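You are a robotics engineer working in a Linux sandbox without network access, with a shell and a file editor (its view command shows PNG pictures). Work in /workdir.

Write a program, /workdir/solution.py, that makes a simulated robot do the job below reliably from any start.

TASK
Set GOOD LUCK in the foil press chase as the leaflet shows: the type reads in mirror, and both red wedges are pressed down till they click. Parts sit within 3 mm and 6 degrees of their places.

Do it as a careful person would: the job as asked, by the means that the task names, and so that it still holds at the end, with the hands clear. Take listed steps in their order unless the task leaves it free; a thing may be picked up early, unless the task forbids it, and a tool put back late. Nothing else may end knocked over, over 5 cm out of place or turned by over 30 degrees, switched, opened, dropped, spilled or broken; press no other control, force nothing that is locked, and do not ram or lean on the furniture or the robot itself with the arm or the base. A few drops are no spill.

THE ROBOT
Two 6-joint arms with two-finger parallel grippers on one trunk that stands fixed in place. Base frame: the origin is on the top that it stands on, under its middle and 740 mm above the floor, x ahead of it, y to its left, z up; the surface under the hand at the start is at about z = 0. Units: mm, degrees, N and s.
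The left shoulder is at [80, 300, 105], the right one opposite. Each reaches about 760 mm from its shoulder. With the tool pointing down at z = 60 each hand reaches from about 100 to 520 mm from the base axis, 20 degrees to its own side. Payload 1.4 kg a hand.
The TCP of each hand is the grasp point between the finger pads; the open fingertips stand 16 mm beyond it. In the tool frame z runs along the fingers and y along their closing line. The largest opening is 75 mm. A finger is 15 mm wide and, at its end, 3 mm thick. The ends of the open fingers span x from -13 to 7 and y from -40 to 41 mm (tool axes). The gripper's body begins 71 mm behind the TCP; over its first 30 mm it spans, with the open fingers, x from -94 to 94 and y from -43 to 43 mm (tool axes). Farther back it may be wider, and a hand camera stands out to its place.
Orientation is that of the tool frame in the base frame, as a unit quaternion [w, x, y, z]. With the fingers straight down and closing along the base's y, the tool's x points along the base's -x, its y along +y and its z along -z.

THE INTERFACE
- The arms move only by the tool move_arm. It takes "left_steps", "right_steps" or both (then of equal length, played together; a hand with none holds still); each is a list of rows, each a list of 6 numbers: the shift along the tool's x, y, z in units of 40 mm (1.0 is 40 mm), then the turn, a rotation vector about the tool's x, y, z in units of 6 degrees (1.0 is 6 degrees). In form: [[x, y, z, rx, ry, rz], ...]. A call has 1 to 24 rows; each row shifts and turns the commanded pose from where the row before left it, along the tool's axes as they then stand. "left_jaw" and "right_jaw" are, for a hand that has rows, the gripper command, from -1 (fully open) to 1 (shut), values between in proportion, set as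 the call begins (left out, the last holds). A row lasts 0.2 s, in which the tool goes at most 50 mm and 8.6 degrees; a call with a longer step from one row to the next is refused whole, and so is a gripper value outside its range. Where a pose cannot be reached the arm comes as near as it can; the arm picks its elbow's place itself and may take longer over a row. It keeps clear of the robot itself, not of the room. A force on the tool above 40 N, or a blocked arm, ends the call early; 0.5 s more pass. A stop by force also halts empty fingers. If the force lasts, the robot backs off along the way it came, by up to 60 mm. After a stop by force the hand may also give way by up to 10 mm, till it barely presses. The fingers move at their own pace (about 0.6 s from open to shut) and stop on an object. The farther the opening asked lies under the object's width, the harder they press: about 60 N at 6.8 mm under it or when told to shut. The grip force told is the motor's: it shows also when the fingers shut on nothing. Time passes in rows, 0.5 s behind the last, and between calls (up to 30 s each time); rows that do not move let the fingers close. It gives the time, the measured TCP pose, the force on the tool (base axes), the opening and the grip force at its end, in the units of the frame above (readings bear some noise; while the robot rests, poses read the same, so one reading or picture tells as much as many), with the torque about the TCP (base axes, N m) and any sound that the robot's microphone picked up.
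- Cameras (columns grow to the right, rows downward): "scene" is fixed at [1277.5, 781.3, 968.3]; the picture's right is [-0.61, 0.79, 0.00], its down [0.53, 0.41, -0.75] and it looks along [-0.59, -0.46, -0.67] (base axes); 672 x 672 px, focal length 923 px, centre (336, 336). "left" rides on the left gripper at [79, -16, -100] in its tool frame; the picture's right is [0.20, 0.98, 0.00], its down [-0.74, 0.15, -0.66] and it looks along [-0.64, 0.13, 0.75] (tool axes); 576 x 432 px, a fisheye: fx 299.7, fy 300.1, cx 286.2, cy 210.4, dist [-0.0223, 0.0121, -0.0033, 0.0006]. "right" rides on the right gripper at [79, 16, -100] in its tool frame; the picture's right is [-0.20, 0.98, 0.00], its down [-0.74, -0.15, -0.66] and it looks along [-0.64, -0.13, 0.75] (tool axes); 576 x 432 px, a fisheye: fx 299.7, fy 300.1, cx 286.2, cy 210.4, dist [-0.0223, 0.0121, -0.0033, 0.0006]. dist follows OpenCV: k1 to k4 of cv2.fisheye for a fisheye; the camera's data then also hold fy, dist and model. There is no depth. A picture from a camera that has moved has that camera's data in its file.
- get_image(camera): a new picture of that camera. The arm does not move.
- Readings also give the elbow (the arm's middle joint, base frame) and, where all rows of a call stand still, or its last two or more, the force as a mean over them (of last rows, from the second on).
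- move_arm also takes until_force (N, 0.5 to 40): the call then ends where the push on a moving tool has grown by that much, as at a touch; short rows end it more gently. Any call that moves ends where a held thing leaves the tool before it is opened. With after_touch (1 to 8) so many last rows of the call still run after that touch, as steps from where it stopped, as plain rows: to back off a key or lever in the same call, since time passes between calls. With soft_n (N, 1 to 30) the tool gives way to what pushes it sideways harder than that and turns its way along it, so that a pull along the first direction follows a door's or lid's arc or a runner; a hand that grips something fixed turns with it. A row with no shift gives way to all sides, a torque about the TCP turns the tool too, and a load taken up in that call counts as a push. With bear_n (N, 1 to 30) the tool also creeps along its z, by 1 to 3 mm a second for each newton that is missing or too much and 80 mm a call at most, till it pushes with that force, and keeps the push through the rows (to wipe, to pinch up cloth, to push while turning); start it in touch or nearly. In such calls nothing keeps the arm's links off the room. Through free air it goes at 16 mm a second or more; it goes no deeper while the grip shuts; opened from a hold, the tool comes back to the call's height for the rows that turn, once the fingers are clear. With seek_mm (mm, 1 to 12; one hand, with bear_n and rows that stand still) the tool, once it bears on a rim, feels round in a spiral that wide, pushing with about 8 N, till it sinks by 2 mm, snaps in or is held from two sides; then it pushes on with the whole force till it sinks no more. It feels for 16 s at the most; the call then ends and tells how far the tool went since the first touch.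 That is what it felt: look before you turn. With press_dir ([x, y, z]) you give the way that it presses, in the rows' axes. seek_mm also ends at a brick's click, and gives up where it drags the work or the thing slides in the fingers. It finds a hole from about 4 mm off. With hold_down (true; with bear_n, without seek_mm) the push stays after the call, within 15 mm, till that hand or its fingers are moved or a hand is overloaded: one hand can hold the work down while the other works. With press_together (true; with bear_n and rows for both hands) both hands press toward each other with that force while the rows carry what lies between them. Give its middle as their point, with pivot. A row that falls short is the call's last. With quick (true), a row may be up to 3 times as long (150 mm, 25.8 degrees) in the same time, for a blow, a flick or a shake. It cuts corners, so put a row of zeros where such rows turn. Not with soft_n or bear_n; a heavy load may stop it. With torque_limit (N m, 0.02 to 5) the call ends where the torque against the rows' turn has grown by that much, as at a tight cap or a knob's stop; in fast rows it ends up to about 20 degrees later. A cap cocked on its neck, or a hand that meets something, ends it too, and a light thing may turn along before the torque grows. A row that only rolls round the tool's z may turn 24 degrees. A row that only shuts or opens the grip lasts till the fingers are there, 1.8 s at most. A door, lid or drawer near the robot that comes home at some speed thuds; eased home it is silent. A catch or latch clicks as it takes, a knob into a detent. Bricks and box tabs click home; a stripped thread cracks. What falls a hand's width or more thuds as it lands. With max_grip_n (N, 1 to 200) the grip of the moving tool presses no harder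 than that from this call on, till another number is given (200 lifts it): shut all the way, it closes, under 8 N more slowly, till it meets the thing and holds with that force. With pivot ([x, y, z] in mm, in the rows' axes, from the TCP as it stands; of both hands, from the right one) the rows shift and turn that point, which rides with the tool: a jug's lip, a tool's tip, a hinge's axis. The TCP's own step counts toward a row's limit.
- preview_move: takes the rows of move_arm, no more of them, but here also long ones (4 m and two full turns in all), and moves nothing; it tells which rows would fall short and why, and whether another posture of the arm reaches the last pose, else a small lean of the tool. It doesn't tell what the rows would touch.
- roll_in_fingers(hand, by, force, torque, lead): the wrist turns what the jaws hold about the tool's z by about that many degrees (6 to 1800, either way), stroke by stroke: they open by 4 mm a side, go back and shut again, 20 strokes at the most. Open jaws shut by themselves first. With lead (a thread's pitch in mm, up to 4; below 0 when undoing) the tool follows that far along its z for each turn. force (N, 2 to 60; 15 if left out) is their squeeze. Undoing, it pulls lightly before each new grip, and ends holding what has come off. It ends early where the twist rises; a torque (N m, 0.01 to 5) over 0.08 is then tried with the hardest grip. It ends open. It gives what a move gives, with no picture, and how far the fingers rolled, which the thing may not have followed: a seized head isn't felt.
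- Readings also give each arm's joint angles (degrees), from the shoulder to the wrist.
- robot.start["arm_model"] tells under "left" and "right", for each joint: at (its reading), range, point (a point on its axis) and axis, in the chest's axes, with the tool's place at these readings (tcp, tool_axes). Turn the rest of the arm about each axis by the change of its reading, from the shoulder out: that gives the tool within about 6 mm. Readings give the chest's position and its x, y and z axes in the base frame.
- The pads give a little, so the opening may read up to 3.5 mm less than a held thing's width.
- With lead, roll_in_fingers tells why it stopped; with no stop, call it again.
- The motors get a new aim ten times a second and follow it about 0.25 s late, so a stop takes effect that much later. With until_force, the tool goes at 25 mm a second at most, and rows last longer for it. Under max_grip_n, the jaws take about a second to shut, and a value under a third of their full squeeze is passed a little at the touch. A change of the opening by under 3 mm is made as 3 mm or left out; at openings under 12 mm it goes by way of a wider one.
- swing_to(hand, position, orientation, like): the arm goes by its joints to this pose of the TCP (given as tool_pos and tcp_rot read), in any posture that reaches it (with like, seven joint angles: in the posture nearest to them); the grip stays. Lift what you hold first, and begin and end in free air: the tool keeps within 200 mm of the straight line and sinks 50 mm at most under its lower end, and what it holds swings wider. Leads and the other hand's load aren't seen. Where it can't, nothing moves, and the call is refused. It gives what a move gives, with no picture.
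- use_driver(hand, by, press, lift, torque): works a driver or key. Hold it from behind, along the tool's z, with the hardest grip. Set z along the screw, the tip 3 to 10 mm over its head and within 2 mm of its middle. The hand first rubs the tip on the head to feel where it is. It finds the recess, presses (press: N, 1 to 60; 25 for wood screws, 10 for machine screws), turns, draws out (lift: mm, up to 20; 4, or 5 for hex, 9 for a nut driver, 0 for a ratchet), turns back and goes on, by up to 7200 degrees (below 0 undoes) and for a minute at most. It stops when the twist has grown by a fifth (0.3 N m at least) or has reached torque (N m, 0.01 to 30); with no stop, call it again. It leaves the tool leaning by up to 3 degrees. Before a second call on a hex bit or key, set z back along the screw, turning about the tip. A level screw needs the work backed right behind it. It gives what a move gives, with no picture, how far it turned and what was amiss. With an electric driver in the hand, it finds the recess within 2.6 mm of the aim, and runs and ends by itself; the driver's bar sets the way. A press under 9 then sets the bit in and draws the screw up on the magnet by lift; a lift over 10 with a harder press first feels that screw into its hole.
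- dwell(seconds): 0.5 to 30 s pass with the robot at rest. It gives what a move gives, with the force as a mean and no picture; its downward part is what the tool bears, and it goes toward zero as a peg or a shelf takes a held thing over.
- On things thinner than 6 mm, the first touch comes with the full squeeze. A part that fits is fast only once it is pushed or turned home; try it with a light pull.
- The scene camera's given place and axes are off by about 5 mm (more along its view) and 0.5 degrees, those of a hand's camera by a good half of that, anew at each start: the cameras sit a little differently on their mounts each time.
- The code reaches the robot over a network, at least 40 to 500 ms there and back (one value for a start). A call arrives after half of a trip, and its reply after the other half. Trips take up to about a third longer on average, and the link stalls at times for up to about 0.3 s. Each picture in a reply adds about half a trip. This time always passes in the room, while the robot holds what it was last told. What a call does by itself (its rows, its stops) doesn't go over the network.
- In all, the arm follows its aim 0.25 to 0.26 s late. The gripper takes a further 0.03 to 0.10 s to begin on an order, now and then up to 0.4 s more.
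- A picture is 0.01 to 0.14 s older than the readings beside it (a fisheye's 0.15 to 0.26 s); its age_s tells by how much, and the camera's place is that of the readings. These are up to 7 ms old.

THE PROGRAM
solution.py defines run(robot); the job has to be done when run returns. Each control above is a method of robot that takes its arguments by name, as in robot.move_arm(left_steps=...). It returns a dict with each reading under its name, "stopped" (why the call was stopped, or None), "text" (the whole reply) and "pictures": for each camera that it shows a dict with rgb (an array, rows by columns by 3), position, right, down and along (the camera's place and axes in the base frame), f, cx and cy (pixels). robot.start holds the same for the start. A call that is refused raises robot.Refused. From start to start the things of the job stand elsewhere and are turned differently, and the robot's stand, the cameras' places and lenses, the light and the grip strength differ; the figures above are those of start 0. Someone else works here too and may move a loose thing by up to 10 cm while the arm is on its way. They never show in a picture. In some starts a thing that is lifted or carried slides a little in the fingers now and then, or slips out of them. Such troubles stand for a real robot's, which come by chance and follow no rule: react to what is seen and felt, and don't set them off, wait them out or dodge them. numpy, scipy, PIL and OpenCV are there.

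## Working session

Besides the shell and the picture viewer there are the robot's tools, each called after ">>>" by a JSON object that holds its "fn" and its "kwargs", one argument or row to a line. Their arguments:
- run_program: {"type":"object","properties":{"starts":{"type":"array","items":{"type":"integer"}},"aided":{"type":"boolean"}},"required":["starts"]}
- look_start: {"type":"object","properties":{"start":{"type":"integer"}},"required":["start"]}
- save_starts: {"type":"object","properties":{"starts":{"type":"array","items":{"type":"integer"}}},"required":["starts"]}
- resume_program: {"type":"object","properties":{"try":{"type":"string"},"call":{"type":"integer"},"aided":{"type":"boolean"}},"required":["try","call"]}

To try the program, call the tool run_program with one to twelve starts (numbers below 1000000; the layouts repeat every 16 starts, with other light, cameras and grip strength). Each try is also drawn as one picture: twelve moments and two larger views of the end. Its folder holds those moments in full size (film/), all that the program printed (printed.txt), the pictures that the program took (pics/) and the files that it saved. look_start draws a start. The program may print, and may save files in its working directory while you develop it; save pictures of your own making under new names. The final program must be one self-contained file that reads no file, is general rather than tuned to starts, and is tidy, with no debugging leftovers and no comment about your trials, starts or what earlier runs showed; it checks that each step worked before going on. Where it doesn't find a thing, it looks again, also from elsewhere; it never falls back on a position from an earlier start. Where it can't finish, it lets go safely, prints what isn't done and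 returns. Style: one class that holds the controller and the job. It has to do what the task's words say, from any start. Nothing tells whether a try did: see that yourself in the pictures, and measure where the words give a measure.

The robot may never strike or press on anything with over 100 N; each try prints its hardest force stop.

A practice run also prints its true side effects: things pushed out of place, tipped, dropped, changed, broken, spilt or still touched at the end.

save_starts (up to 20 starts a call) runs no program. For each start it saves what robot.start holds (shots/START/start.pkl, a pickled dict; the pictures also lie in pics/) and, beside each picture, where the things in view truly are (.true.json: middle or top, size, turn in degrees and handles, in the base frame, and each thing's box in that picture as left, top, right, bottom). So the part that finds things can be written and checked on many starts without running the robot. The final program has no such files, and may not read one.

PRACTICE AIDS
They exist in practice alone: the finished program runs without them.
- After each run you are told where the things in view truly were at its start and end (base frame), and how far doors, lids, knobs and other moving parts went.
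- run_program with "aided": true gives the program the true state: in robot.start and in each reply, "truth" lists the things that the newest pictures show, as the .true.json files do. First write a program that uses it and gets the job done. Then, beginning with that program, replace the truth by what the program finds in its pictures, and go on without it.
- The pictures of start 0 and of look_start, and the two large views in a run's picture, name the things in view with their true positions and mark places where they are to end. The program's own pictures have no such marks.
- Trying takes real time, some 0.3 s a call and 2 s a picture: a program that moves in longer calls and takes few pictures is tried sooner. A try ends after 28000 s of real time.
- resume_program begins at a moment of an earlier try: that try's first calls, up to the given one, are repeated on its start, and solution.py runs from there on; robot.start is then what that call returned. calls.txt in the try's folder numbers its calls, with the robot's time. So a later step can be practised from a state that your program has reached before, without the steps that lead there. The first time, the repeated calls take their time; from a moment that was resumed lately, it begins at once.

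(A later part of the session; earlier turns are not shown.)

```bash
cd /workdir && cat src/e_state.py src/f_motion.py
```

```text
class TypeSetter:
    """Keeps a map of the bench, works the arms and sets the type."""

    def __init__(self, robot):
        self.robot, self.reply = robot, robot.start
        self.command = {hand: self.reading(hand) for hand in SIDE}
        self.joints = {hand: solve(hand, self.command[hand]) for hand in SIDE}
        self.pictured = dict(self.joints)
        self.mount = dict(MOUNT)
        self.jaw = {hand: self.reply[hand + "_opening"] for hand in SIDE}
        self.held = {hand: None for hand in SIDE}
        self.barred = {hand: [] for hand in SIDE}
        self.chase = self.leaflet = None
        self.parts, self.views, self.last_seen, self.clicks = [], {}, {}, 0
        self.outlook, self.stands, self.scanned, self.working = {}, [], np.zeros(len(BENCH), bool), None
        self.random = np.random.default_rng(0)
        # One Kalman filter holds the errors of the arms and of the scene camera, and the things' places.
        self.state, self.covariance = np.zeros(0), np.zeros((0, 0))
        self.slots = {hand: self.add_states(ERROR_MEANS, ERROR_SIZES) for hand in SIDE}
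        self.slots["scene"] = self.add_states(np.zeros(6), [5, 5, 12, 0.5, 0.5, 0.5])
        for hand in SIDE:
            self.learn(lambda errors: true_frames(hand, self.joints[hand], errors)[3, :3, 3], self.slots[hand],
                       self.command[hand][:3, 3], 5 ** 2 * np.eye(3))

    # ------------------------------------------------------------ the map

    def add_states(self, values, sizes):
        slots = len(self.state) + np.arange(len(values))
        self.state = np.r_[self.state, values]
        self.covariance = np.pad(self.covariance, (0, len(values)))
        self.covariance[slots, slots] = np.square(sizes)
        return slots

    def learn(self, predict, slots, measured, noise, limit=np.inf):
        """Takes in a measurement, unless it surprises by more than the limit."""
        state, across = self.state, self.covariance[:, slots]
        for _ in range(3):
            value, jacobian = slopes(predict, state[slots])
            news = measured - value + jacobian @ (state - self.state)[slots]
            weight = np.linalg.inv(jacobian @ across[slots] @ jacobian.T + noise)
            state = self.state + across @ jacobian.T @ weight @ news
        if news @ weight @ news > limit:
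            return False
        self.state = state
        self.covariance = self.covariance - across @ jacobian.T @ weight @ jacobian @ across.T
        return True

    def loosen(self, hand):
        """The joints' play is known the less, the farther they have turned since the last picture."""
        slots = self.slots[hand][PLAY]
        kept = np.exp(-np.abs(self.joints[hand] - self.pictured[hand]) / 6 - 0.03)
        self.state[slots] *= kept
        self.covariance[slots] *= kept[:, None]
        self.covariance[:, slots] *= kept
        self.covariance[slots, slots] += (1 - kept ** 2) * ERROR_SIZES[PLAY] ** 2
        self.pictured[hand] = self.joints[hand]

    def errors(self, hand):
        return self.state[self.slots[hand]]

    def reading(self, hand):
        w, x, y, z = self.reply[hand + "_tcp_rot"]
        pose = shift(*self.reply[hand + "_tool_pos"])
        pose[:3, :3] = Rotation.from_quat([x, y, z, w]).as_matrix()
        return pose

    def tool(self, hand):
        """Where the tool truly is."""
        return true_frames(hand, self.joints[hand], self.errors(hand))[3]

    def new_thing(self, name, shape, pose):
        thing = Record(name=name, shape=shape, slots=self.add_states(np.zeros(3), np.zeros(3)), seen=None, seat=None)
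        self.lay(thing, pose)
        return thing

    def lay(self, thing, pose, doubt=100.0):
        """Notes that a thing lies on the bench at about this pose."""
        thing.where = "bench"
        thing.face, self.state[thing.slots] = place_of(thing.shape, pose)
        self.covariance[thing.slots] = self.covariance[:, thing.slots] = 0
        self.covariance[thing.slots, thing.slots] = doubt ** 2

    def knows(self, part):
        return any(part is other for other in self.parts)

    def forget(self, part):
        self.last_seen[part.name] = self.middle_of(part)
        self.parts = [other for other in self.parts if other is not part]
        self.held = {hand: None if held is part else held for hand, held in self.held.items()}

    def pose_of(self, thing):
        if thing.where == "bench":
            return lying(thing.shape, thing.face, self.state[thing.slots])
        return (self.pose_of(self.chase) if thing.where == "chase" else self.tool(thing.where)) @ thing.local

    def middle_of(self, thing):
        return carry(self.pose_of(thing), thing.shape.middle)

    # ------------------------------------------------------------ looking

    def camera_pose(self, view, errors):
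        if view.camera == "scene":
            return view.read @ twist(errors)
        return true_frames(view.camera, view.joints, errors)[3] @ self.mount[view.camera]

    def take_view(self, camera, picture=None):
        view = self.views[camera] = make_view(picture or self.robot.get_image(camera=camera)["pictures"][camera])
        view.camera, view.read = camera, view.pose
        if camera in SIDE:
            view.joints = self.joints[camera] = solve(camera, view.read @ invert(MOUNT[camera]))
            view.fingers = fingers_shape(self.reply[camera + "_opening"])
            self.loosen(camera)
        self.aim(view)
        for hand in SIDE:
            if hand != camera:
                frames = true_frames(hand, self.joints[hand], self.errors(hand))
                cover_balls(view, arm_balls(frames, hand_balls(hand, self.jaw[hand])))
        return view

    def aim(self, view):
        """Gives a view the camera's pose as it is now known, and what stands in its way."""
        view.pose = self.camera_pose(view, self.state[self.slots[view.camera]])
        view.blockers = [(np.eye(4), POLE[:1] + TURRETS)]
        if view.camera in SIDE:
            view.blockers.append((view.pose @ invert(self.mount[view.camera]), view.fingers.solids))

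    def neighbours(self, thing, point):
        things = self.parts + [self.chase, self.leaflet]
        return [(self.pose_of(other), other.shape.solids) for other in things if other and other is not thing
                and (other.shape.kind == "leaflet" or np.linalg.norm((self.middle_of(other) - point)[:2]) < 200)]

    def hidden_by_leaflet(self, camera, points, margin):
        if not self.leaflet:
            return np.zeros(len(points), bool)
        back = invert(self.pose_of(self.leaflet))
        return is_hidden(carry(back, camera[:3, 3]), carry(back, points), LEAFLET.solids, margin)

    def find_fingers(self, view):
        """Finds how the camera sits on the gripper, from the outline of the fingers."""
        hand = view.camera
        tool = view.pose @ invert(MOUNT[hand])
        poses = [shift(*depth * view.pose[:3, 2]) @ tool for depth in range(-9, 10, 3)]
        fit = best_fit(view, view.fingers, poses, 9, (3, 3, 4, 0.25, 0.25, 0.25), (), tool)
        if fit and fit.quality > 0.7:
            self.mount[hand] = invert(fit.pose) @ view.pose
            self.aim(view)
            self.outlook[hand] = cv2.erode(view.clear & 1 - silhouette(view, fit.pose, view.fingers.solids),
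                                           np.ones((31, 31)), borderValue=0)

    def note(self, view, thing, fit, limit=np.inf):
        """Learns from where a view shows a thing on the bench."""
        seen_from, middle = view.pose, carry(fit.pose, thing.shape.middle)
        sight = np.r_[middle - view.pose[:3, 3], 0, 0, 0]
        range_error, sizes = {"chase": (0.001, [0.1] * 3 + [0.08] * 3), "leaflet": (0.01, [2] * 3 + [0.7] * 3),
                              "bar": (0.03, [0.7] * 3 + [3, 3, 0.5])}.get(thing.shape.kind, (0.015, [0.4] * 3 + [3, 3, 1]))
        noise = fit.covariance + np.diag(np.square(sizes)) + range_error ** 2 * np.outer(sight, sight)

        def miss(values):
            pose = seen_from @ invert(self.camera_pose(view, values[:-3])) @ lying(thing.shape, thing.face, values[-3:])
            return untwist(about(-middle, pose @ invert(fit.pose)))

        taken = self.learn(miss, np.r_[self.slots[view.camera], thing.slots], np.zeros(6), noise, limit)
        self.aim(view)
        return taken

    def doubt(self, view, thing):
        """How far a thing may show from where it is expected: three shifts and three turns."""
        slots = np.r_[self.slots[view.camera], thing.slots]
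        middle, back = self.middle_of(thing), invert(self.pose_of(thing))

        def miss(values):
            pose = view.pose @ invert(self.camera_pose(view, values[:-3])) @ lying(thing.shape, thing.face, values[-3:])
            return untwist(about(-middle, pose @ back))

        jacobian = slopes(miss, self.state[slots])[1]
        return np.sqrt(np.diag(jacobian @ self.covariance[np.ix_(slots, slots)] @ jacobian.T))

    def track(self, view, thing, sought=False):
        """Looks for a thing where it was. A part that is plainly gone is struck off the map."""
        pose, shape, middle = self.pose_of(thing), thing.shape, self.middle_of(thing)
        others = self.neighbours(thing, middle)
        edges = visible_edges(view, shape, pose, others)
        is_part = shape.kind not in ("chase", "leaflet")
        if edges.share < (0.6 if is_part and not sought else 0.25) or (is_part and not sought and not in_range(view, middle)):
            return
        doubt = self.doubt(view, thing)
        turns = np.arange(-1, 1.01, 0.25) * 2.5 * doubt[5] if doubt[5] > 1 else [0]
        poses = [about(middle, turn(Z, angle)) @ pose for angle in turns]
        fit = thing.name != "block" and best_fit(view, shape, poses, 3 * doubt[:3].max() + 3,
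                                                 2 * doubt + [2, 2, 2, 0.5, 0.5, 3], others, pose)
        plain = edges.share > 0.9 and in_range(view, middle)
        if fit and (shape.kind != "type" or not plain or reads_as(view, thing.name, fit.pose)):
            thing.seen = view
            if not self.note(view, thing, fit, 30 if is_part else 80) and is_part:
                self.lay(thing, fit.pose)
                self.note(view, thing, fit)
        elif is_part and plain:
            self.forget(thing)

    def discover(self, view):
        """Adds the parts that a view shows and the map lacks."""
        covers = [(self.pose_of(thing), thing.shape.solids) for thing in [self.chase, self.leaflet] + self.parts
                  if thing and (thing.where != "bench" or thing.seen is view or thing.shape.kind in ("chase", "leaflet"))]
        for kind, point in find_spots(view, covers + [(np.eye(4), PLATES)]):
            near = [part for part in self.parts if part.where == "bench" and part.shape.kind == kind
                    and np.linalg.norm(self.middle_of(part) - point) < (75 if kind == "bar" else 20)]
            if any(part.seen is view for part in near) or kind in ("spacer", "bar") and self.hidden_by_leaflet(view.pose, point[None], 10):
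                continue
            others = self.neighbours(near[0] if near else None, point)
            found = recognise(view, kind, point, (10, 10, 5, 1, 1, 10), others)
            if found and found[1].share > 0.8:
                name, fit = found
                self.parts = [part for part in self.parts if all(part is not old for old in near)]
                self.parts.append(self.new_thing(name, SHAPES[name], fit.pose))
                self.parts[-1].seen = view
                self.note(view, self.parts[-1], fit)
            elif kind in ("type", "wedge") and not near:
                self.parts.append(self.new_thing("block", SHAPES["block"], shift(*point[:2])))
                self.lay(self.parts[-1], shift(*point[:2]), 5)

    def find_held(self, view, thorough):
        """Measures how a held part sits between the fingers."""
        part, tool = self.held[view.camera], view.pose @ invert(self.mount[view.camera])
        poses = [tool @ about(PAD * Z, turn(Y, angle)) @ part.local for angle in range(-12, 13, 4)]
        fit = best_fit(view, part.shape, poses, 4, (3, 0.5, 1.5, 0.5, 4, 0.5), (), tool @ part.grip, axes=tool, least=0.4)
        if thorough and not fit and part.name != "spacer":
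            poses = [tool @ shift(z=slide) @ about(PAD * Z, turn(Y, angle)) @ part.local
                     for angle in range(-42, 43, 6) for slide in (0, 6)]
            fit = best_fit(view, part.shape, poses, 10, (6, 0.5, 6, 0.5, 12, 0.5), (), tries=6, axes=tool)
            part.grip = invert(tool) @ fit.pose if fit else part.grip
        if fit:
            part.local, part.seen = invert(tool) @ fit.pose, view

    def find_seated(self, view, part, sought):
        """Measures how a part lies in the chase. One that was seen in its seat can only have slid along the row."""
        chase, pose = self.pose_of(self.chase), self.pose_of(part)
        others = self.neighbours(part, pose[:3, 3])
        if visible_edges(view, part.shape, pose, others).share < 0.25 or not in_range(view, pose[:3, 3]):
            return
        rest = pose if part.seat is None else chase @ shift(self.offset(part, part.seat)[0]) @ part.seat @ self.facing(part, pose)
        poses = [pose] + [shift(*along * chase[:3, 0]) @ rest for along in (0, -3, 3, -6, 6, -9)]
        spread = (6, 2, 2.5, 5, 5, 5) if sought or part.seat is None else (6, 1, 0.5, 1, 1, 2)
        fit = best_fit(view, part.shape, poses, 3, spread, others, rest, axes=chase, least=0.3 if part.name == "bar" else 0.45)
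        if fit:
            part.local, part.seen = invert(chase) @ fit.pose, view

    def look(self, hand, thorough=True, sought=None):
        """Takes a picture with a hand's camera and brings the map up to date."""
        view = self.take_view(hand)
        if self.held[hand]:
            self.find_held(view, thorough)
        self.track(view, self.chase)
        if sought and sought.where == "bench":
            self.track(view, sought, True)
        if thorough:
            if self.leaflet:
                self.track(view, self.leaflet)
            for part in sorted(self.parts, key=lambda part: np.linalg.norm(self.middle_of(part) - view.pose[:3, 3])):
                if part.where == "bench" and part is not sought:
                    self.track(view, part)
                elif part.where == "chase" and self.chase.seen is view:
                    self.find_seated(view, part, part.seen is None)
            self.discover(view)
            self.scanned |= self.shown(hand, self.tool(hand)) > 0.3
        return view

    # ------------------------------------------------------------ moving

    def take_reply(self, reply):
        self.reply = reply
        self.joints = {hand: solve(hand, self.reading(hand)) for hand in SIDE}
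        self.clicks += "snap" in reply.get("heard", "")

    def send(self, hand, poses, step=40.0, rest=1, **options):
        """Leads the commanded pose through these poses, given as they read. Tells why it stopped, if it did."""
        path = [self.command[hand]]
        for pose in poses:
            start, whole = path[-1], untwist(invert(path[-1]) @ pose)
            count = int(max(np.linalg.norm(whole[:3]) / step, np.linalg.norm(whole[3:]) / min(8, step / 2))) + 1
            path += [start @ twist(whole * (i + 1) / count) for i in range(count)]
        path += [path[-1]] * rest
        for first in range(0, len(path) - 1, 24):
            piece = path[first:first + 25]
            self.take_reply(self.robot.move_arm(**{hand + "_steps": rows_between(piece)}, **options))
            self.command[hand] = self.reading(hand) if self.reply["stopped"] else piece[-1]
            part = self.held[hand]
            if part and not self.grips(hand, part.width):
                self.forget(part)
                raise RuntimeError(f"the {part.name} slipped out of the fingers")
            if self.reply["stopped"]:
                break
        return self.reply["stopped"]

    def grips(self, hand, width):
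        return -4.5 < self.reply[hand + "_opening"] - width < 3

    def arrived(self, hand):
        """Whether a hand in free air has followed its command; if not, the command stays where the hand is."""
        length, angle = gap(self.reading(hand), self.command[hand])
        if length > 10 or angle > 3:
            self.command[hand] = self.reading(hand)
        return length <= 10 and angle <= 3 and not self.reply["stopped"]

    def set_jaw(self, hand, opening):
        self.send(hand, [], rest=1, **{hand + "_jaw": float(1 - 2 * opening / WIDEST)})
        self.jaw[hand] = self.reply[hand + "_opening"]

    def read_as(self, hand, pose):
        """What the tool reads when it is truly at this pose."""
        joints = joints_to_read(hand, pose, self.errors(hand))
        if leeway(joints) < -1:
            raise RuntimeError("out of reach")
        return arm_frames(hand, joints)[3]

    def room(self, hand, without=None, parked=False):
        """What an arm has to keep clear of, each with its margin."""
        other = OTHER[hand]
        joints = joints_to_read(other, aimed(other, *PARKED), self.errors(other)) if parked else self.joints[other]
        balls = arm_balls(true_frames(other, joints, self.errors(other)), hand_balls(other, WIDEST)[:25])
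        sideways = [self.middle_of(part)[1] for part in self.parts if part.name != "block"] + [0]
        walls = [(0, 0, 1, -1.5), (1, 0, 0, 110), (0, -1, 0, max(480, max(sideways) + 170)),
                 (0, 1, 0, max(480, 170 - min(sideways)))]
        planes = [np.tile(wall, (8, 1)) for wall in walls]
        groups = [(np.eye(4), POLE + TURRETS, 12), (np.eye(4), PLATES, 0)]
        for thing in self.parts + [self.chase, self.leaflet]:
            if thing and thing is not without and thing.where not in SIDE:
                margin = {"chase": 0.8, "leaflet": 12}.get(thing.shape.kind, 2.5 if thing.where == "bench" else 0.6)
                groups.append((self.pose_of(thing), thing.shape.solids, margin))
        for pose, solids, margin in groups:
            planes += [np.resize(body.planes, (8, 4)) @ invert(pose) - [0, 0, 0, margin] for body in solids]
        return Record(planes=np.array(planes), balls=balls + [0, 0, 0, 14])

    def clearance_at(self, hand, joints, tool_balls, room):
        """How far an arm keeps from the room, from its own upper arm and from the postures that are barred."""
        frames = true_frames(hand, joints, self.errors(hand))
        x, y, z, radius = carry_balls(invert(frames[0]) @ frames[3], tool_balls).T
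        own = np.linalg.norm([x, y, z - z.clip(0, UPPER_ARM)], axis=0) - 0.5 * radius - 45
        barred = [4 * (np.linalg.norm((joints - posture) * [1, 1, 1, 0.7, 0.5, 0.3]) - 4) for posture in self.barred[hand]]
        return min(clearance(arm_balls(frames, tool_balls)[1:], room), own.min(), *barred)

    def allows(self, hand, path):
        """Asks the robot whether it would follow these joint angles near its own body; bars what it would not."""
        poses = [self.command[hand]] + [arm_frames(hand, joints)[3] for joints in path]
        if not any(is_cramped(hand, joints) for joints in path):
            return True
        kept = np.unique(np.linspace(0, len(path), 25).round().astype(int))
        text = self.robot.preview_move(**{hand + "_steps": rows_between([poses[i] for i in kept])})["text"]
        short = re.search(r"fall short: row (\d+)", text)
        if short:
            self.barred[hand].append(path[kept[int(short[1])] - 1])
        return not short

    def sweep(self, hand, start, goal):
        """Joint angles from start to goal, a row apart, along which the tool's height changes evenly."""
        ends = [arm_frames(hand, joints)[3] for joints in (start, goal)]
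        length, angle = gap(*ends)
        count = int(max(length / 30, angle / 7, np.abs(goal - start).max() / 7)) + 1
        path = []
        for share in np.linspace(0, 1, count + 1)[1:]:
            joints = start + share * (goal - start)
            pose = arm_frames(hand, joints)[3]
            pose[2, 3] = (1 - share) * ends[0][2, 3] + share * ends[1][2, 3]
            path.append(solve(hand, pose) if leeway(solve(hand, pose)) > 2 else joints)
        return path

    def find_path(self, hand, goal):
        """A free way from here to a pose, as joint angles."""
        balls, room, errors = hand_balls(hand, max(self.jaw[hand], 25)), self.room(hand), self.errors(hand)
        if self.held[hand]:
            corners = self.held[hand].shape.solids[0].corners
            points = np.unique([a + share * (b - a) for a in corners for b in corners[:2] for share in (0, 0.3, 0.7)], axis=0)
            balls = np.r_[balls, carry_balls(self.held[hand].local, np.c_[points, np.zeros(len(points))])]
        here = self.tool(hand)
        stops = [here, goal] + [above(pose, height) for pose in (here, goal) for height in (20, 50)]
        swings = [self.joints[hand][0], solve(hand, goal)[0]]
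        stops += [aimed(hand, self.random.uniform(min(swings) - 20, max(swings) + 20), *self.random.uniform(
            (170, 80, -110, -20), (400, 170, 110, 20))) for _ in range(70)]
        nodes = joints_to_read(hand, np.array(stops), errors)
        nodes[0] = self.joints[hand]
        if leeway(nodes[1]) < 0:
            raise RuntimeError("out of reach")
        if any(np.abs(nodes[1] - posture).max() < 2 for posture in self.barred[hand]):
            raise RuntimeError("the robot's body is in the way")
        spare = [self.clearance_at(hand, joints, balls, room) if i < 2 or leeway(joints) > 3 else -1
                 for i, joints in enumerate(nodes)]
        kept = [i for i in range(len(nodes)) if i < 2 or spare[i] > 8]
        lengths = np.linalg.norm((nodes[kept, None] - nodes[kept]) * [1.5, 1.5, 1.2, 1, 1, 0.6], axis=-1) + 3
        legs = {}
        for _ in range(400):
            total, before = dijkstra(lengths, indices=1, return_predecessors=True)
            if not np.isfinite(total[0]):
                break
            chain = [0]
            while chain[-1] != 1:
                chain.append(before[chain[-1]])
            for a, b in zip(chain, chain[1:]):
                if (a, b) not in legs:
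                    legs[a, b] = self.sweep(hand, nodes[kept[a]], nodes[kept[b]])
                    wanted = [min(7, spare[kept[a]] - 1)] + [7] * len(legs[a, b])
                    if any(self.clearance_at(hand, joints, balls, room) < least
                           for joints, least in zip(legs[a, b][:-1], wanted)):
                        lengths[a, b] = lengths[b, a] = 0
                        break
            else:
                return [joints for leg in zip(chain, chain[1:]) for joints in legs[leg]]
        raise RuntimeError("no free way")

    def travel(self, hand, goal, opening=None):
        """Takes a hand through free air to a pose; the other one is parked first."""
        self.park(OTHER[hand])
        self.working = hand
        self.drive(hand, goal, opening)

    def park(self, hand):
        if gap(self.tool(hand), aimed(hand, *PARKED))[0] > 40:
            self.drive(hand, aimed(hand, *PARKED))

    def drive(self, hand, goal, opening=None):
        paths = (self.find_path(hand, goal) for _ in range(6))
        poses = [arm_frames(hand, joints)[3] for joints in next((path for path in paths if self.allows(hand, path)), [])]
        if not poses:
            raise RuntimeError("the robot's body is in the way")
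        stopped = self.send(hand, poses, 48, rest=2)
        if not self.arrived(hand):
            raise RuntimeError(stopped or "the arm fell short")
        if opening is not None and abs(opening - self.jaw[hand]) > 2:
            self.set_jaw(hand, opening)
```

```bash
cd /workdir && cat src/g_plan.py src/h_job.py
```

```text
    # ------------------------------------------------------------ searching

    def shown(self, hand, tool):
        """How well the hand's camera would show each point of the bench from this pose, from 0 to 1."""
        view = Record(**{**vars(self.views[hand]), "pose": tool @ self.mount[hand]})
        eye = view.pose[:3, 3]
        clear = sample(self.outlook[hand], pixels_of(view, np.eye(4), BENCH)[None], cv2.INTER_NEAREST)[0] > 0
        clear &= in_range(view, BENCH) & ~is_hidden(eye, BENCH, POLE[:1] + TURRETS, 5)
        clear &= ~self.hidden_by_leaflet(view.pose, BENCH, 5)
        return clear * ((420 - np.linalg.norm(BENCH - eye, axis=1)) / 160).clip(0, 1)

    def survey(self, is_done, centre, spread=220.0, pictures=30):
        """Looks over the bench, from the centre outwards, until is_done() holds."""
        tools = ((hand, aimed(hand, *stand)) for hand in self.outlook for stand in STANDS)
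        self.stands = self.stands or [(hand, tool, self.shown(hand, tool)) for hand, tool in tools
                                      if leeway(solve(hand, tool)) > 9]
        stands, wanted = list(self.stands), np.exp(-np.linalg.norm(BENCH - centre, axis=1) / spread)
        while stands and pictures and not is_done():
            doubtful = sum(np.linalg.norm(BENCH - self.middle_of(part), axis=1) < 30
                           for part in self.parts if part.name == "block")
            worth = [shown @ (wanted * (1 + 10 * doubtful)) / (1 + np.abs(solve(hand, tool) - self.joints[hand]).max() / 200
                                                               + 0.5 * (hand != self.working))
                     for hand, tool, shown in stands]
            for index in np.argsort(worth)[::-1]:
                (hand, tool, shown), stands[index] = stands[index], None
                if self.is_free(hand, tool, WIDEST, self.room(hand, parked=True), 15, (0,)):
                    break
            else:
                break
            stands, pictures = [stand for stand in stands if stand], pictures - 1
            try:
                self.travel(hand, tool, WIDEST)
            except RuntimeError:
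                continue
            self.look(hand)
            wanted *= 1 - 0.9 * shown
        return is_done()

    # ------------------------------------------------------------ planning

    def free_spots(self, part):
        """Places on the bench where a part may be put down to be taken afresh."""
        known = np.array([self.middle_of(thing) for thing in self.parts + [self.chase] if thing.name != "block"])
        room = self.room("left", without=part, parked=True)
        room.planes = room.planes[1:]
        radius = np.linalg.norm(part.shape.size[:2]) / 2 + (10 if part.name == "bar" else 24)
        spots = [spot for spot in BENCH[self.scanned] if np.linalg.norm(known - spot, axis=1).min() < 160
                 and abs(spot[1]) < 390 and clearance(np.r_[spot[:2], 2, radius][None], room) > 0]
        chosen = [self.middle_of(part)] * (part.where == "bench")
        for spot in sorted(spots, key=lambda spot: np.linalg.norm(spot - known[-1])):
            if len(chosen) < 22 and all(np.linalg.norm(other - spot) > 55 for other in chosen):
                chosen.append(spot)
        return chosen

    def is_free(self, hand, tool, opening, room, spare=0.0, heights=(0, 12, LIFT)):
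        """Whether an arm keeps clear of everything at this pose and on the way down to it."""
        balls, errors = hand_balls(hand, opening), self.errors(hand)
        return all(self.clearance_at(hand, joints_to_read(hand, above(tool, height), errors), balls, room) > spare
                   for height in heights)

    def would_reach(self, hand, tool):
        """Whether the robot would let a hand come down to this pose."""
        hover, goal = joints_to_read(hand, np.array([above(tool, LIFT), above(tool, -2)]), self.errors(hand))
        if not is_cramped(hand, goal):
            return True
        self.park(OTHER[hand])
        wide = solve(hand, aimed(hand, min(goal[0], 45), 330, 120))
        if self.allows(hand, np.r_[np.linspace(self.joints[hand], wide, 4)[1:], np.linspace(wide, hover, 5)[1:], [goal]]):
            return True
        self.barred[hand].append(goal)
        return False

    def hold_costs(self, poses, grasps, usable, least, skew=0):
        """The cost of each hand and grasp at each of a part's poses; infinite where the joints can't."""
        tools = skewed(poses[:, None] @ grasps.poses[usable], skew)
        lean = np.degrees(np.arccos(-tools[..., 2, 2].clip(-1, 1)))
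        costs = np.full((len(poses), 2, len(usable)), np.inf)
        for side, hand in enumerate(SIDE):
            low, high = (joints_to_read(hand, at, self.errors(hand)) for at in (tools, above(tools, LIFT)))
            room = np.minimum(leeway(low), leeway(high))
            cost = 6 + grasps.costs[usable] + (lean / 25) ** 2 + (14 - room).clip(0) / 4 + (low[..., 2] - 130).clip(0) / 5
            costs[:, side, usable] = np.where((room >= least) & (hand in self.outlook), cost, np.inf)
        return costs.reshape(len(poses), -1)

    def plan(self, part, seat, skew=0):
        """The next move that brings a part towards its seat, by way of the bench if need be.

        The part's poses and the holds on it form a graph, in which the cheapest chain is sought."""
        grasps, hands = list_grasps(part.name), list(SIDE)
        rooms = {hand: self.room(hand, part, parked=True) for hand in hands}
        seats = [self.pose_of(self.chase) @ seat @ turn(Z, yaw) for yaw in ((0, 180) if part.name in TWO_WAY else (0,))]
        poses = np.array([self.pose_of(part)] + seats)
        ends = len(poses)

        def hold(column):
            return hands[column // len(grasps.poses)], column % len(grasps.poses)

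        @cache
        def fits(row, column):
            hand, index = hold(column)
            tool = skewed(poses[row] @ grasps.poses[index], 0 if row else skew)
            opening = grasps.widths[index] + (RELEASE if 0 < row < ends else GAPE + abs(skew) / 2)
            return self.is_free(hand, tool, opening, rooms[hand])

        costs = np.concatenate([self.hold_costs(poses[:1], grasps, grasps.on_face[part.face], 1.5, skew)]
                               + [self.hold_costs(pose[None], grasps, usable, 4) for pose, usable in zip(seats, grasps.seating)])
        for row, column in np.argwhere(np.isfinite(costs)):
            if not fits(row, column):
                costs[row, column] = np.inf
        if not np.isfinite(costs[0]).any():
            return None
        if not np.isfinite(costs[0] + costs[1:].min(0)).any():
            faces = sorted({0, part.face} | ({1, 2} if part.face == 5 else set()))
            traits = np.c_[grasps.poses[:, :3, :3].reshape(-1, 9).round(3) + 0.0, grasps.on_face[faces].T,
                           np.isfinite(costs).reshape(2 * ends, -1).T]
            distinct = np.isin(np.arange(len(traits)), np.unique(traits, axis=0, return_index=True)[1])
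            for face, spot in product(faces, self.free_spots(part)):
                rests = np.array([lying(part.shape, face, np.r_[spot[:2], yaw]) for yaw in range(0, 360, 15)])
                detour = np.linalg.norm(spot - self.middle_of(self.chase)) / 400
                costs = np.r_[costs, self.hold_costs(rests, grasps, grasps.on_face[face] & distinct, 7) + detour]
                poses = np.r_[poses, rests]
        links = cheapest_chain(costs, range(1, ends), fits)
        if not links:
            return None
        hand, index = hold(links[0][1])
        return Record(hand=hand, grasp=grasps.poses[index], width=grasps.widths[index], skew=skew,
                      goal=poses[links[1][0]], seats=links[1][0] < ends, count=len(links) // 2)


    # ------------------------------------------------------------ the job

    def find_fixtures(self):
        """Finds the chase and the leaflet's stand; the arms draw back if they hide one of them."""
        for hand in SIDE:
            self.find_fingers(self.take_view(hand))
        for swing, roll in ((-12, 40), (-30, 75), (15, 0), (None, None)):
            for camera in ["scene", *self.outlook]:
                missing = [shape for shape in (CHASE, LEAFLET) if not getattr(self, shape.kind)]
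                view = missing and self.take_view(camera)
                for shape in missing:
                    fit = find_fixture(view, shape)
                    if fit:
                        setattr(self, shape.kind, self.new_thing(shape.kind, shape, fit.pose))
                        self.note(view, getattr(self, shape.kind), fit)
            if self.chase and self.leaflet and len(self.outlook) == 2 or swing is None:
                break
            for hand, side in SIDE.items():
                self.drive(hand, aimed(hand, swing, *PARKED[1:], roll=-side * roll))
                if hand not in self.outlook:
                    self.find_fingers(self.take_view(hand))
        if not (self.chase and self.outlook):
            raise RuntimeError("the chase was not found")

    def loose(self, name):
        return [part for part in self.parts if part.name == name and part.seat is None]

    def has_all(self):
        wanted = [name for name, _ in seats()]
        return all(sum(part.name == name for part in self.parts) >= wanted.count(name) for name in wanted)

    def find(self, name):
        """Makes sure that a loose part of this name is on the map."""
        chase = self.middle_of(self.chase)
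        if not (self.survey(lambda: self.loose(name), self.last_seen.get(name, chase), 90, 8)
                or self.survey(lambda: self.loose(name), chase, 300)):
            raise RuntimeError("it was not found")

    def recover(self):
        """Gets the working hand clear and empty."""
        hand = self.working
        if hand and self.tool(hand)[2, 3] < 50:
            self.rise(hand)
        if hand and self.held[hand]:
            self.put_aside(self.held[hand])

    def set_part(self, name, seat):
        """Brings a part of this name into its seat, move by move, and starts afresh after a trouble."""
        troubles = []
        for _ in range(14):
            try:
                if troubles:
                    self.recover()
                self.find(name)
                part, move = self.choose(name, seat)
                if not move:
                    self.drag(part)
                elif self.grip(part, move):
                    self.rise(move.hand)
                    if not move.seats:
                        self.set_down(part, move.goal)
                    elif self.insert(part, seat, move.goal):
                        return part
            except RuntimeError as trouble:
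                troubles.append(str(trouble))
                if troubles.count(troubles[-1]) > 3:
                    break
        raise RuntimeError(", ".join(dict.fromkeys(troubles)) or "it did not get into its seat")

    def do_step(self, name, seat):
        clicks = self.clicks
        part = self.set_part(name, seat)
        for attempt in range(3):
            if name == "wedge" and self.clicks == clicks:
                self.lock(part, attempt)
        if name == "wedge" and self.clicks == clicks:
            raise RuntimeError("it did not click")

    def let_go(self):
        """Leaves both hands empty and clear of the work."""
        for act in (self.recover, lambda: self.park("left"), lambda: self.park("right")):
            try:
                act()
            except RuntimeError as trouble:
                print("While drawing back:", trouble)

    def do_job(self):
        steps = seats()
        try:
            self.find_fixtures()
            self.survey(self.has_all, self.middle_of(self.chase))
            while steps:
                self.do_step(*steps[0])
                steps.pop(0)
            print("GOOD LUCK is set, and both wedges have clicked.")
        except (RuntimeError, self.robot.Refused) as trouble:
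            print(f"Stopped at the {steps[0][0]}: {trouble}. Not done:", ", ".join(name for name, _ in steps))
        finally:
            self.let_go()


def run(robot):
    TypeSetter(robot).do_job()
```

```bash
cd /workdir && cat src/g_plan2.py; cat dev/harness.py; cat dev/build.py
```

```text
    def choose(self, name, seat):
        """The part of this name that is easiest to set, and its next move; no move if none can be taken."""
        for skew in (0, 15, -15, 30, -30, 42, -42):
            for _ in range(6):
                moves = [(part, self.plan(part, seat, skew)) for part in self.loose(name)]
                moves = [(part, move) for part, move in moves if move]
                if not moves:
                    break
                part, move = min(moves, key=lambda pair: pair[1].count)
                if all(self.would_reach(move.hand, tool) for tool in (self.grasp_pose(part, move), move.goal @ move.grasp)):
                    return part, move
        return self.loose(name)[0], None

    def grasp_pose(self, part, move):
        return skewed(self.pose_of(part) @ move.grasp, move.skew)

    def can_work(self, hand, tool, opening, room, spare=0.0, least=2.0):
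        """Whether a hand can come down to a pose, for its joints and for the room."""
        joints = joints_to_read(hand, np.array([tool, above(tool, LIFT)]), self.errors(hand))
        return hand in self.outlook and leeway(joints).min() > least and self.is_free(hand, tool, opening, room, spare)

    # ------------------------------------------------------------ handling

    def glide(self, hand, *poses, step=8.0):
        """Leads the tool along straight lines through true poses."""
        return self.send(hand, [self.read_as(hand, pose) for pose in poses], step)

    def lead(self, part, *poses, step=8.0):
        """Leads a held part through poses."""
        return self.glide(part.where, *[pose @ invert(part.local) for pose in poses], step=step)

    def rise(self, hand):
        self.glide(hand, above(self.tool(hand), LIFT))
        self.arrived(hand)

    def grip(self, part, move):
        """Shuts the fingers on a loose part. Tells whether they have it."""
        hand, opening = move.hand, move.width + GAPE + abs(move.skew) / 2
        planned = self.grasp_pose(part, move)

        def stayed():
            return self.knows(part) and max(gap(planned, self.grasp_pose(part, move))) < 10

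        self.travel(hand, above(planned, LIFT), opening)
        self.look(hand, True, part)
        if not stayed() or not self.can_work(hand, self.grasp_pose(part, move), opening, self.room(hand, part), -2.5, 0):
            return False
        self.glide(hand, self.grasp_pose(part, move))
        if not self.arrived(hand):
            self.barred[hand].append(joints_to_read(hand, planned, self.errors(hand)))
            raise RuntimeError("the hand did not get down")
        self.look(hand, False, part)
        if stayed():
            tool = self.grasp_pose(part, move)
            miss = (tool - self.tool(hand))[:3, 3]
            if np.linalg.norm(miss) > 2:
                self.glide(hand, shift(*0.5 * miss.clip(-8, 8)) @ tool)
            self.set_jaw(hand, 0)
        if not stayed() or not self.grips(hand, move.width):
            self.set_jaw(hand, opening)
            self.forget(part)
            self.rise(hand)
            return False
        miss = untwist(invert(self.tool(hand) @ shift(z=PAD)) @ self.grasp_pose(part, move) @ shift(z=PAD))
        part.grip = part.local = about(PAD * Z, twist(miss * [1, 0, 1, 0, 1, 0])) @ invert(move.grasp)
        part.where, part.width, self.held[hand] = hand, move.width, part
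        return True

    def bring(self, part, pose, gape):
        """Carries a held part to well above a pose and looks. Tells whether the way down is free."""
        hand = part.where
        self.travel(hand, above(pose @ invert(part.local), LIFT))
        self.look(hand)
        return self.can_work(hand, pose @ invert(part.local), part.width + gape, self.room(hand), -3.5, 0)

    def release(self, part, gape):
        hand = part.where
        self.glide(hand, self.tool(hand))
        self.held[hand] = None
        self.set_jaw(hand, part.width + gape)

    def set_down(self, part, pose):
        if not self.bring(part, pose, GAPE):
            raise RuntimeError("no room to put it down")
        self.lead(part, shift(z=8) @ pose, shift(z=-2) @ pose)
        self.leave(part, 2)

    def leave(self, part, doubt):
        """Lets go of a part that stands on the bench, and looks where it is."""
        hand, landed = part.where, self.pose_of(part)
        self.release(part, GAPE)
        self.lay(part, landed, doubt)
        self.rise(hand)
        self.look(hand, True, part)

    def put_aside(self, part):
        """Puts a held part down wherever its hand can."""
        hand, room = part.where, self.room(part.where, parked=True)
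        now = self.pose_of(part)
        rests = [lying(part.shape, face, np.r_[spot[:2], yaw]) for face in {part.face, place_of(part.shape, now)[0]}
                 for spot in self.free_spots(part) for yaw in range(0, 360, 30)]
        for rest in sorted(rests, key=lambda rest: sum(gap(now, rest))):
            tool = rest @ invert(part.local)
            if self.can_work(hand, tool, part.width + GAPE, room, -1, 5) and self.would_reach(hand, tool):
                return self.set_down(part, rest)
        raise RuntimeError(f"no place for the {part.name}")

    def plan_drag(self, part):
        """A slight hold on a part, and a stroke that draws it over the bench towards the chase."""
        pose, middle = self.pose_of(part), self.middle_of(part)
        inward = unit((self.middle_of(self.chase) - middle) * [1, 1, 0])
        ends = carry(pose, [part.shape.middle + x * X for x in ((-55, 0, 55) if part.name == "bar" else (0,))])
        rooms = {hand: self.room(hand, part, parked=True) for hand in SIDE}
        others = Record(planes=rooms["left"].planes[1:], balls=rooms["left"].balls)
        strokes = [carry(turn(Z, bend), DRAG * inward) for bend in (0, 25, -25, 50, -50, 85, -85)]
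        strokes = [stroke for stroke in strokes if clearance(np.array(
            [np.r_[(end + share * stroke)[:2], 5, 17] for end in ends for share in (0.3, 0.65, 1)]), others) > 0]
        for hand in sorted(SIDE, key=lambda hand: np.linalg.norm(middle - ROOT[hand])):
            draws = self.random.uniform(-1, 1, (12000, 7))
            for spread in (0.2, 0.1, 0.05, 0.03, 0.02, 0.02):
                nips = make_nips(part.shape, part.face, draws)
                tools = skewed(pose @ nips.poses, nips.skews)
                room = leeway(joints_to_read(hand, np.array([tools, above(tools, LIFT)]), self.errors(hand))).min(0)
                faults = nips.faults + (1.6 - room).clip(0)
                if sum(faults == 0) > 1000:
                    break
                best = draws[np.argsort(faults, kind="stable")[:300]]
                draws = self.random.normal(np.tile(best, (40, 1)), spread).clip(-1, 1)
            costs = nips.costs + (10 - room).clip(0) / 4
            for index in sorted(np.nonzero(faults == 0)[0][:1500], key=costs.__getitem__):
                tool, opening = tools[index], nips.widths[index] + GAPE + abs(nips.skews[index]) / 2
                for stroke in strokes if self.can_work(hand, tool, opening, rooms[hand], 0, 1.5) else ():
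                    if (all(self.can_work(hand, shift(*share * stroke) @ tool, opening, rooms[hand]) for share in (0.5, 1))
                            and self.would_reach(hand, tool)):
                        return Record(hand=hand, grasp=nips.poses[index], width=nips.widths[index],
                                      skew=nips.skews[index], stroke=stroke)
        raise RuntimeError("it is out of reach")

    def drag(self, part):
        """Draws a part that no hand can take up to where one can."""
        move = self.plan_drag(part)
        if self.grip(part, move):
            self.glide(move.hand, shift(*move.stroke + Z) @ self.tool(move.hand))
            self.leave(part, 5)

    # ------------------------------------------------------------ in the chase

    def facing(self, part, pose):
        """Half a turn for a part that serves either way round and points against the chase's x."""
        return turn(Z, 180 * (part.name in TWO_WAY and pose[:3, 0] @ self.pose_of(self.chase)[:3, 0] < 0))

    def offset(self, part, seat):
        """How far a part is from its seat, in the chase's axes."""
        pose = self.pose_of(part)
        return untwist(invert(self.pose_of(self.chase) @ seat) @ pose @ self.facing(part, pose))

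    def row_end(self, seat):
        """How far the row of a seat is filled."""
        return min([part.local[0, 3] - part.shape.size[0] / 2 for part in self.parts
                    if part.seat is not None and part.seat[1, 3] == seat[1, 3]], default=POCKET[0])

    def stages(self, part, seat, attempt):
        """A part's way into its seat: the stages that get it between the walls, and those that get it home.

        Each is an offset from the seat: along the row, outwards, up, and roll, pitch and yaw. The part
        goes in tilted, low edge first, and that edge is led against the wall before it comes level."""
        depth, inside = RIM - FLOOR, -3.0 - attempt
        if part.name == "bar":
            return ([(inside, inside, depth + 3, 8, 3.5, 0), (inside, inside, depth - 4.5, 8, 3.5, 0),
                     (5, 5, depth - 5, 8, 3.5, 0), (4, 1.5, depth - 5, 8, 0, 1.2), (3, 3, depth - 6, 8, 0, -1.2),
                     (0, 0, depth - 7, 0, 0, 0), (0, 0, -4, 0, 0, 0)], [])
        touch = self.row_end(seat) - seat[0, 3] - part.shape.size[0] / 2
        first, then = (touch - 2.5, touch + 0.5) if part.name == "wedge" else (min(touch, 0) - 4.5 - attempt,) * 2
        entry = [(first, inside, depth + 4.5, 7, 0, 0), (then, inside, depth - 3.5, 7, 0, 0),
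                 (then, 6.5, depth - 4.5, 7, 0, 0), (then, 1, depth - 7, 0, 0, 0), (then, 0, 0.5, 0, 0, 0)]
        return entry, [] if part.name == "wedge" else [(10, 0, 1, 0, 0, 0), (3, 0, -3, 0, 0, 0)]

    def enter(self, part, seat, attempt):
        """Leads a held part from above into its seat. Tells whether it got there."""
        hand, side, way = part.where, np.sign(seat[1, 3]) or 1, self.facing(part, self.pose_of(part))
        pivot = np.array([1, side, 0]) * part.shape.size / 2 * (part.name == "bar")
        entry, home = self.stages(part, seat, attempt)

        def pose_at(x, y, z, roll, pitch, yaw):
            tilt = turn(Z, side * yaw) @ turn(Y, pitch) @ turn(X, -side * roll)
            return self.pose_of(self.chase) @ seat @ shift(x, side * y, z) @ about(pivot, tilt) @ way

        self.lead(part, shift(z=13) @ pose_at(*entry[0]), pose_at(*entry[0]))
        self.look(hand, False)
        for stage in entry:
            self.lead(part, pose_at(*stage), step=2)
        if self.offset(part, seat)[2] > {"wedge": 8, "bar": 3.5}.get(part.name, 5):
            return False
        for stage in home:
            self.lead(part, pose_at(*stage), step=2)
        return True

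    def is_seated(self, part, seat):
        along, across, up, *turns = np.abs(self.offset(part, seat))
        return along < 7 and across < 3 and up < (8 if part.name == "wedge" else 3) and max(turns) < 8

    def insert(self, part, seat, goal):
        """Sets a held part into the chase. Tells whether it sits."""
        hand = part.where
        if not self.bring(part, goal, RELEASE):
            raise RuntimeError("it is held awry")
        for attempt in range(3):
            if self.enter(part, seat, attempt):
                break
            self.rise(hand)
            self.look(hand)
        else:
            raise RuntimeError("it would not go in")
        local = invert(self.pose_of(self.chase)) @ self.pose_of(part)
        self.release(part, RELEASE)
        part.where, part.local, part.face, part.seat, part.seen = "chase", local, 0, seat, None
        self.rise(hand)
        self.look(hand)
        if not self.survey(lambda: part.seen, self.middle_of(part), 40, 4):
            self.forget(part)
            raise RuntimeError("it was not seen in the chase")
        part.seat = seat if self.is_seated(part, seat) else None
        return part.seat is not None

    def lock(self, wedge, attempt):
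        """Presses a wedge down with the shut fingertips till it clicks or the force is spent."""
        clicks, room = self.clicks, {hand: self.room(hand, wedge, parked=True) for hand in SIDE}

        def pose_at(yaw, lean):
            top = wedge.seat @ shift((-3, -1.5, -4.5)[attempt], 0, wedge.shape.size[2] + 3)
            return self.pose_of(self.chase) @ top @ turn(Z, yaw) @ turn(Y, lean) @ DOWN @ shift(z=-TIP)

        for lean, hand, yaw in product((0, -10, 10), (self.working, OTHER[self.working]), (180, 90, -90, 135, -135, 0)):
            if (self.can_work(hand, pose_at(yaw, lean), 0, room[hand], least=8)
                    and leeway(solve(hand, shift(z=-PRESS) @ pose_at(yaw, lean))) > 4):
                break
        else:
            raise RuntimeError("no hand can press it")
        self.travel(hand, above(pose_at(yaw, lean), 25), 0)
        self.look(hand, False)
        self.glide(hand, shift(z=6) @ pose_at(yaw, lean))
        self.look(hand, False)
        for depth in range(0, PRESS + 1, 10):
            stopped = self.glide(hand, shift(z=-depth) @ pose_at(yaw, lean), step=4)
            if stopped or self.clicks > clicks or self.reply[hand + "_wrist_force"][2] > 32:
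                break
        self.rise(hand)


# ======== development harness (not part of the final program)
import pickle, os, time, traceback, base64, zlib, sys
np.set_printoptions(precision=2, suppress=True, linewidth=200)
TRACE = []
LOOKS = {}
SAVE_LOOKS = True


_print = print
def print(*a, **k):
    _print(*a, **k); say('PRINT', *a)


def say(*a, **k):
    TRACE.append(' '.join(map(str, a)))
    with open(TRACE_FILE, 'a') as f: f.write(TRACE[-1] + '\n')


TRACE_FILE = 'trace.txt'


class Logged:
    def __init__(s, robot):
        s.r, s.log, s.n, s.truth = robot, [], 0, None
        s.Refused = robot.Refused
        s.start = robot.start
        s.truth = robot.start.get('truth')
        s.log.append(('start', {}, s.strip(robot.start)))

    def strip(s, r):
        r = dict(r)
        r['pictures'] = {c: {**p, 'rgb': cv2.imencode('.png', p['rgb'])[1]} for c, p in r.get('pictures', {}).items()}
        return r

    def __getattr__(s, name):
        def call(**k):
            s.n += 1
            try:
                r = getattr(s.r, name)(**k)
            except s.Refused as e:
                s.log.append((name, k, ('refused', str(e)))); say('REFUSED', e); raise
            s.log.append((name, k, s.strip(r)))
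            if r.get('truth'): s.truth = r['truth']
            if name == 'preview_move':
                if 'short' in r['text']: say(f'  [{s.n}] preview', r['text'][:110])
            elif name != 'get_image':
                if r.get('stopped'): say(f'  [{s.n}] STOPPED', r['stopped'])
                for key in r:
                    if 'sound' in key or 'heard' in key: say(f'  [{s.n}]', key, r[key])
            return r
        return call


def overlay(J, view, tag=''):
    im = view.image.astype(np.uint8)[..., ::-1].copy()
    im = cv2.resize(im, None, fx=2, fy=2, interpolation=cv2.INTER_CUBIC)
    for t in J.parts + [J.chase, J.leaflet]:
        if t:
            for a in visible_edges(view, t.shape, J.pose_of(t)).pixels:
                cv2.circle(im, tuple(np.round(((a + .5) * 2 - .5) * 16).astype(int)), 14,
                           (255, 255, 0) if t.seen is view else (0, 0, 255), -1, cv2.LINE_AA, 4)
    cv2.putText(im, f'{J.robot.n} {tag}', (3, 22), 0, .8, (0, 255, 255), 2)
    os.makedirs(DBG, exist_ok=True)
    cv2.imwrite(f'{DBG}/{J.robot.n:04d}.jpg', im, [cv2.IMWRITE_JPEG_QUALITY, 85])


def describe(a):
    if isinstance(a, Record):
        if hasattr(a, 'shape'): return f'<{a.name}>'
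        if hasattr(a, 'stroke'): return f'<{a.hand} nip {a.grasp[:3, 3].round()} z {a.grasp[:3, 2].round(2)} skew {a.skew:.0f} stroke {a.stroke.round()}>'
        if hasattr(a, 'grasp'): return f'<{a.hand} lean {np.degrees(np.arctan2(-a.grasp[2,0], -a.grasp[2,2])):.0f} seats {a.seats} n {a.count} skew {a.skew} goal {a.goal[:2,3].round()}>'
        return '<rec>'
    if isinstance(a, np.ndarray) and a.shape == (4, 4): return f'{a[:3,3].round(1)}h{heading(a[:,0]):.0f}'
    if callable(a): return "fn"
    if isinstance(a, (list, tuple)): return " ".join(map(describe, a))
    return str(a)[:60]


def traced(name):
    old = getattr(TypeSetter, name, None)
    if not old: return
    def new(J, *a, **k):
        t0 = time.process_time()
        say(f"[{J.robot.n}] {J.reply['clock']:.0f}s > {name}", *map(describe, a), flush=True)
        try:
            r = old(J, *a, **k)
        except RuntimeError as e:
            say(f'[{J.robot.n}] ! {name} raised', e); raise
        if r is not None or name == 'plan': say(f'[{J.robot.n}] < {name}', describe(r), f'cpu {time.process_time() - t0:.1f}')
        return r
    setattr(TypeSetter, name, new)


_look = TypeSetter.look
def look(J, hand, *a, **k):
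    old = list(J.parts)
    if SAVE_LOOKS: LOOKS[J.robot.n + 1] = (freeze(J), hand, [[i for i, p in enumerate(J.parts) if p is x] if isinstance(x, Record) else x for x in a])
    t0 = time.process_time()
    v = _look(J, hand, *a, **k)
    isin = lambda p, l: any(p is o for o in l)
    new = [(p.name, p.face, *J.middle_of(p)[:2].round().astype(int).tolist()) for p in J.parts if not isin(p, old)]
    gone = [p.name for p in old if not isin(p, J.parts)]
    say(f'  [{J.robot.n}] look {hand}', describe(J.tool(hand)), 'C' if J.chase.seen is v else '-', 'L' if J.leaflet and J.leaflet.seen is v else '-',
          ' '.join(p.name + {'bench': '', 'chase': '*'}.get(p.where, '^') for p in J.parts if p.seen is v and isin(p, old)), f'NEW {new}' if new else '', f'GONE {gone}' if gone else '', f'{time.process_time() - t0:.1f}s')
    overlay(J, v)
    return v
TypeSetter.look = look
for _n in ('find_fixtures', 'survey', 'plan', 'grip', 'plan_drag', 'set_down', 'insert', 'set_part', 'lock', 'check', 'let_go', 'drag', 'put_aside', 'recover', 'drive_no', 'enter', 'advance_no'): traced(_n)
DBG = 'dbg'


def show_map(J):
    for p in J.parts: say('   ', p.name, p.where, p.face, J.middle_of(p).round(1), round(heading(J.pose_of(p)[:, 0]), 1))
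    say('    chase', J.state[J.chase.slots], 'leaflet', J.leaflet and J.state[J.leaflet.slots])
    for h in SIDE: say('   ', h, J.errors(h))


def freeze(J):
    d = dict(vars(J)); d.pop('robot'); d['stands'] = []
    d['views'] = {c: Record(**{k: x for k, x in vars(v).items() if k in ('bend', 'focal', 'centre', 'camera')}) for c, v in J.views.items()}
    import copy
    d = copy.copy(d); memo = {}
    def cp(t):
        if t is None: return None
        if id(t) not in memo: memo[id(t)] = Record(**{**vars(t), 'seen': None, 'shape': None})
        return memo[id(t)]
    d['parts'] = [cp(p) for p in J.parts]; d['chase'] = cp(J.chase); d['leaflet'] = cp(J.leaflet)
    d['held'] = {h: cp(p) for h, p in J.held.items()}
    d['reply'] = {k: x for k, x in J.reply.items() if k != 'pictures'}
    return zlib.compress(pickle.dumps(d), 1)


def thaw(J, blob):
    vars(J).update(pickle.loads(zlib.decompress(blob)))
    for p in J.parts: p.shape = SHAPES[p.name]
    J.chase.shape = CHASE
    if J.leaflet: J.leaflet.shape = LEAFLET


def checkpoint(J):
    os.makedirs('ck', exist_ok=True)
    open(f'ck/{J.robot.n}.bin', 'wb').write(freeze(J)); say(f'[{J.robot.n}] checkpoint')


_lead = TypeSetter.lead
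def lead(J, part, *a, **k):
    r = _lead(J, part, *a, **k); h = part.where; seat = J.dev_seat
    if np.linalg.norm(J.offset(part, seat)[:3]) < 25: say(f'    [{J.robot.n}] stage', part.name, 'at', J.offset(part, seat).round(1), 'F', (J.pose_of(J.chase)[:3, :3].T @ J.reply[h + '_wrist_force']).round(1), 'open', J.reply[h + '_opening'])
    return r
TypeSetter.lead = lead
_send = TypeSetter.send
def send(J, *a, **k):
    try: return _send(J, *a, **k)
    except RuntimeError as e: say(f'[{J.robot.n}] !!', e); raise
TypeSetter.send = send
_set_part = TypeSetter.set_part
def set_part(J, *a):
    checkpoint(J); J.dev_seat = a[1]
    r = _set_part(J, *a)
    for p in J.parts:
        if p.seat is a[1] or p.seat is not None and (p.seat == a[1]).all(): say(f'[{J.robot.n}] SEATED', p.name, J.offset(p, p.seat).round(1))
    return r
TypeSetter.set_part = set_part
_held = TypeSetter.find_held
def find_held(J, view, *a):
    p = J.held[view.camera]; g = p.grip; r = _held(J, view, *a)
    if p.where in SIDE: say('    held', p.name, p.seen is view, untwist(about(-PAD * Z, p.local @ invert(g))).round(1), 'WIDE' * (g is not p.grip))
    return r
TypeSetter.find_held = find_held


def experiment(J):
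    J.do_job()


def run(robot):
    R = Logged(robot)
    J = TypeSetter(R)
    try:
        if STATE:
            thaw(J, base64.b64decode(STATE)); R.n = STATE_CALL
        experiment(J)
    except Exception:
        say(traceback.format_exc()); print(traceback.format_exc()[-600:])
    finally:
        try: show_map(J)
        except Exception: pass
        pickle.dump(R.log, open('log.pkl', 'wb')); pickle.dump(LOOKS, open('looks.pkl', 'wb'))
"""build.py [final] | [exp=FILE] [ck=RUN/ck/N.bin]"""
import sys,glob,base64,os
a=dict(x.split('=') if '=' in x else (x,1) for x in sys.argv[1:])
s=''.join(open(f).read() for f in sorted(glob.glob('/workdir/src/[a-z]_*.py')))
if 'final' not in a:
    s+=open('/workdir/dev/harness.py').read()
    if 'exp' in a: s+='\n\n'+open(a['exp']).read()
    if 'ck' in a: s+=f"\nSTATE={base64.b64encode(open(a['ck'],'rb').read())!r}\nSTATE_CALL={int(os.path.basename(a['ck'])[:-4])}\n"
    else: s+='\nSTATE=None\n'
open('/workdir/solution.py','w').write(s);compile(s,'solution.py','exec');print(len(s.splitlines()),'lines')
```

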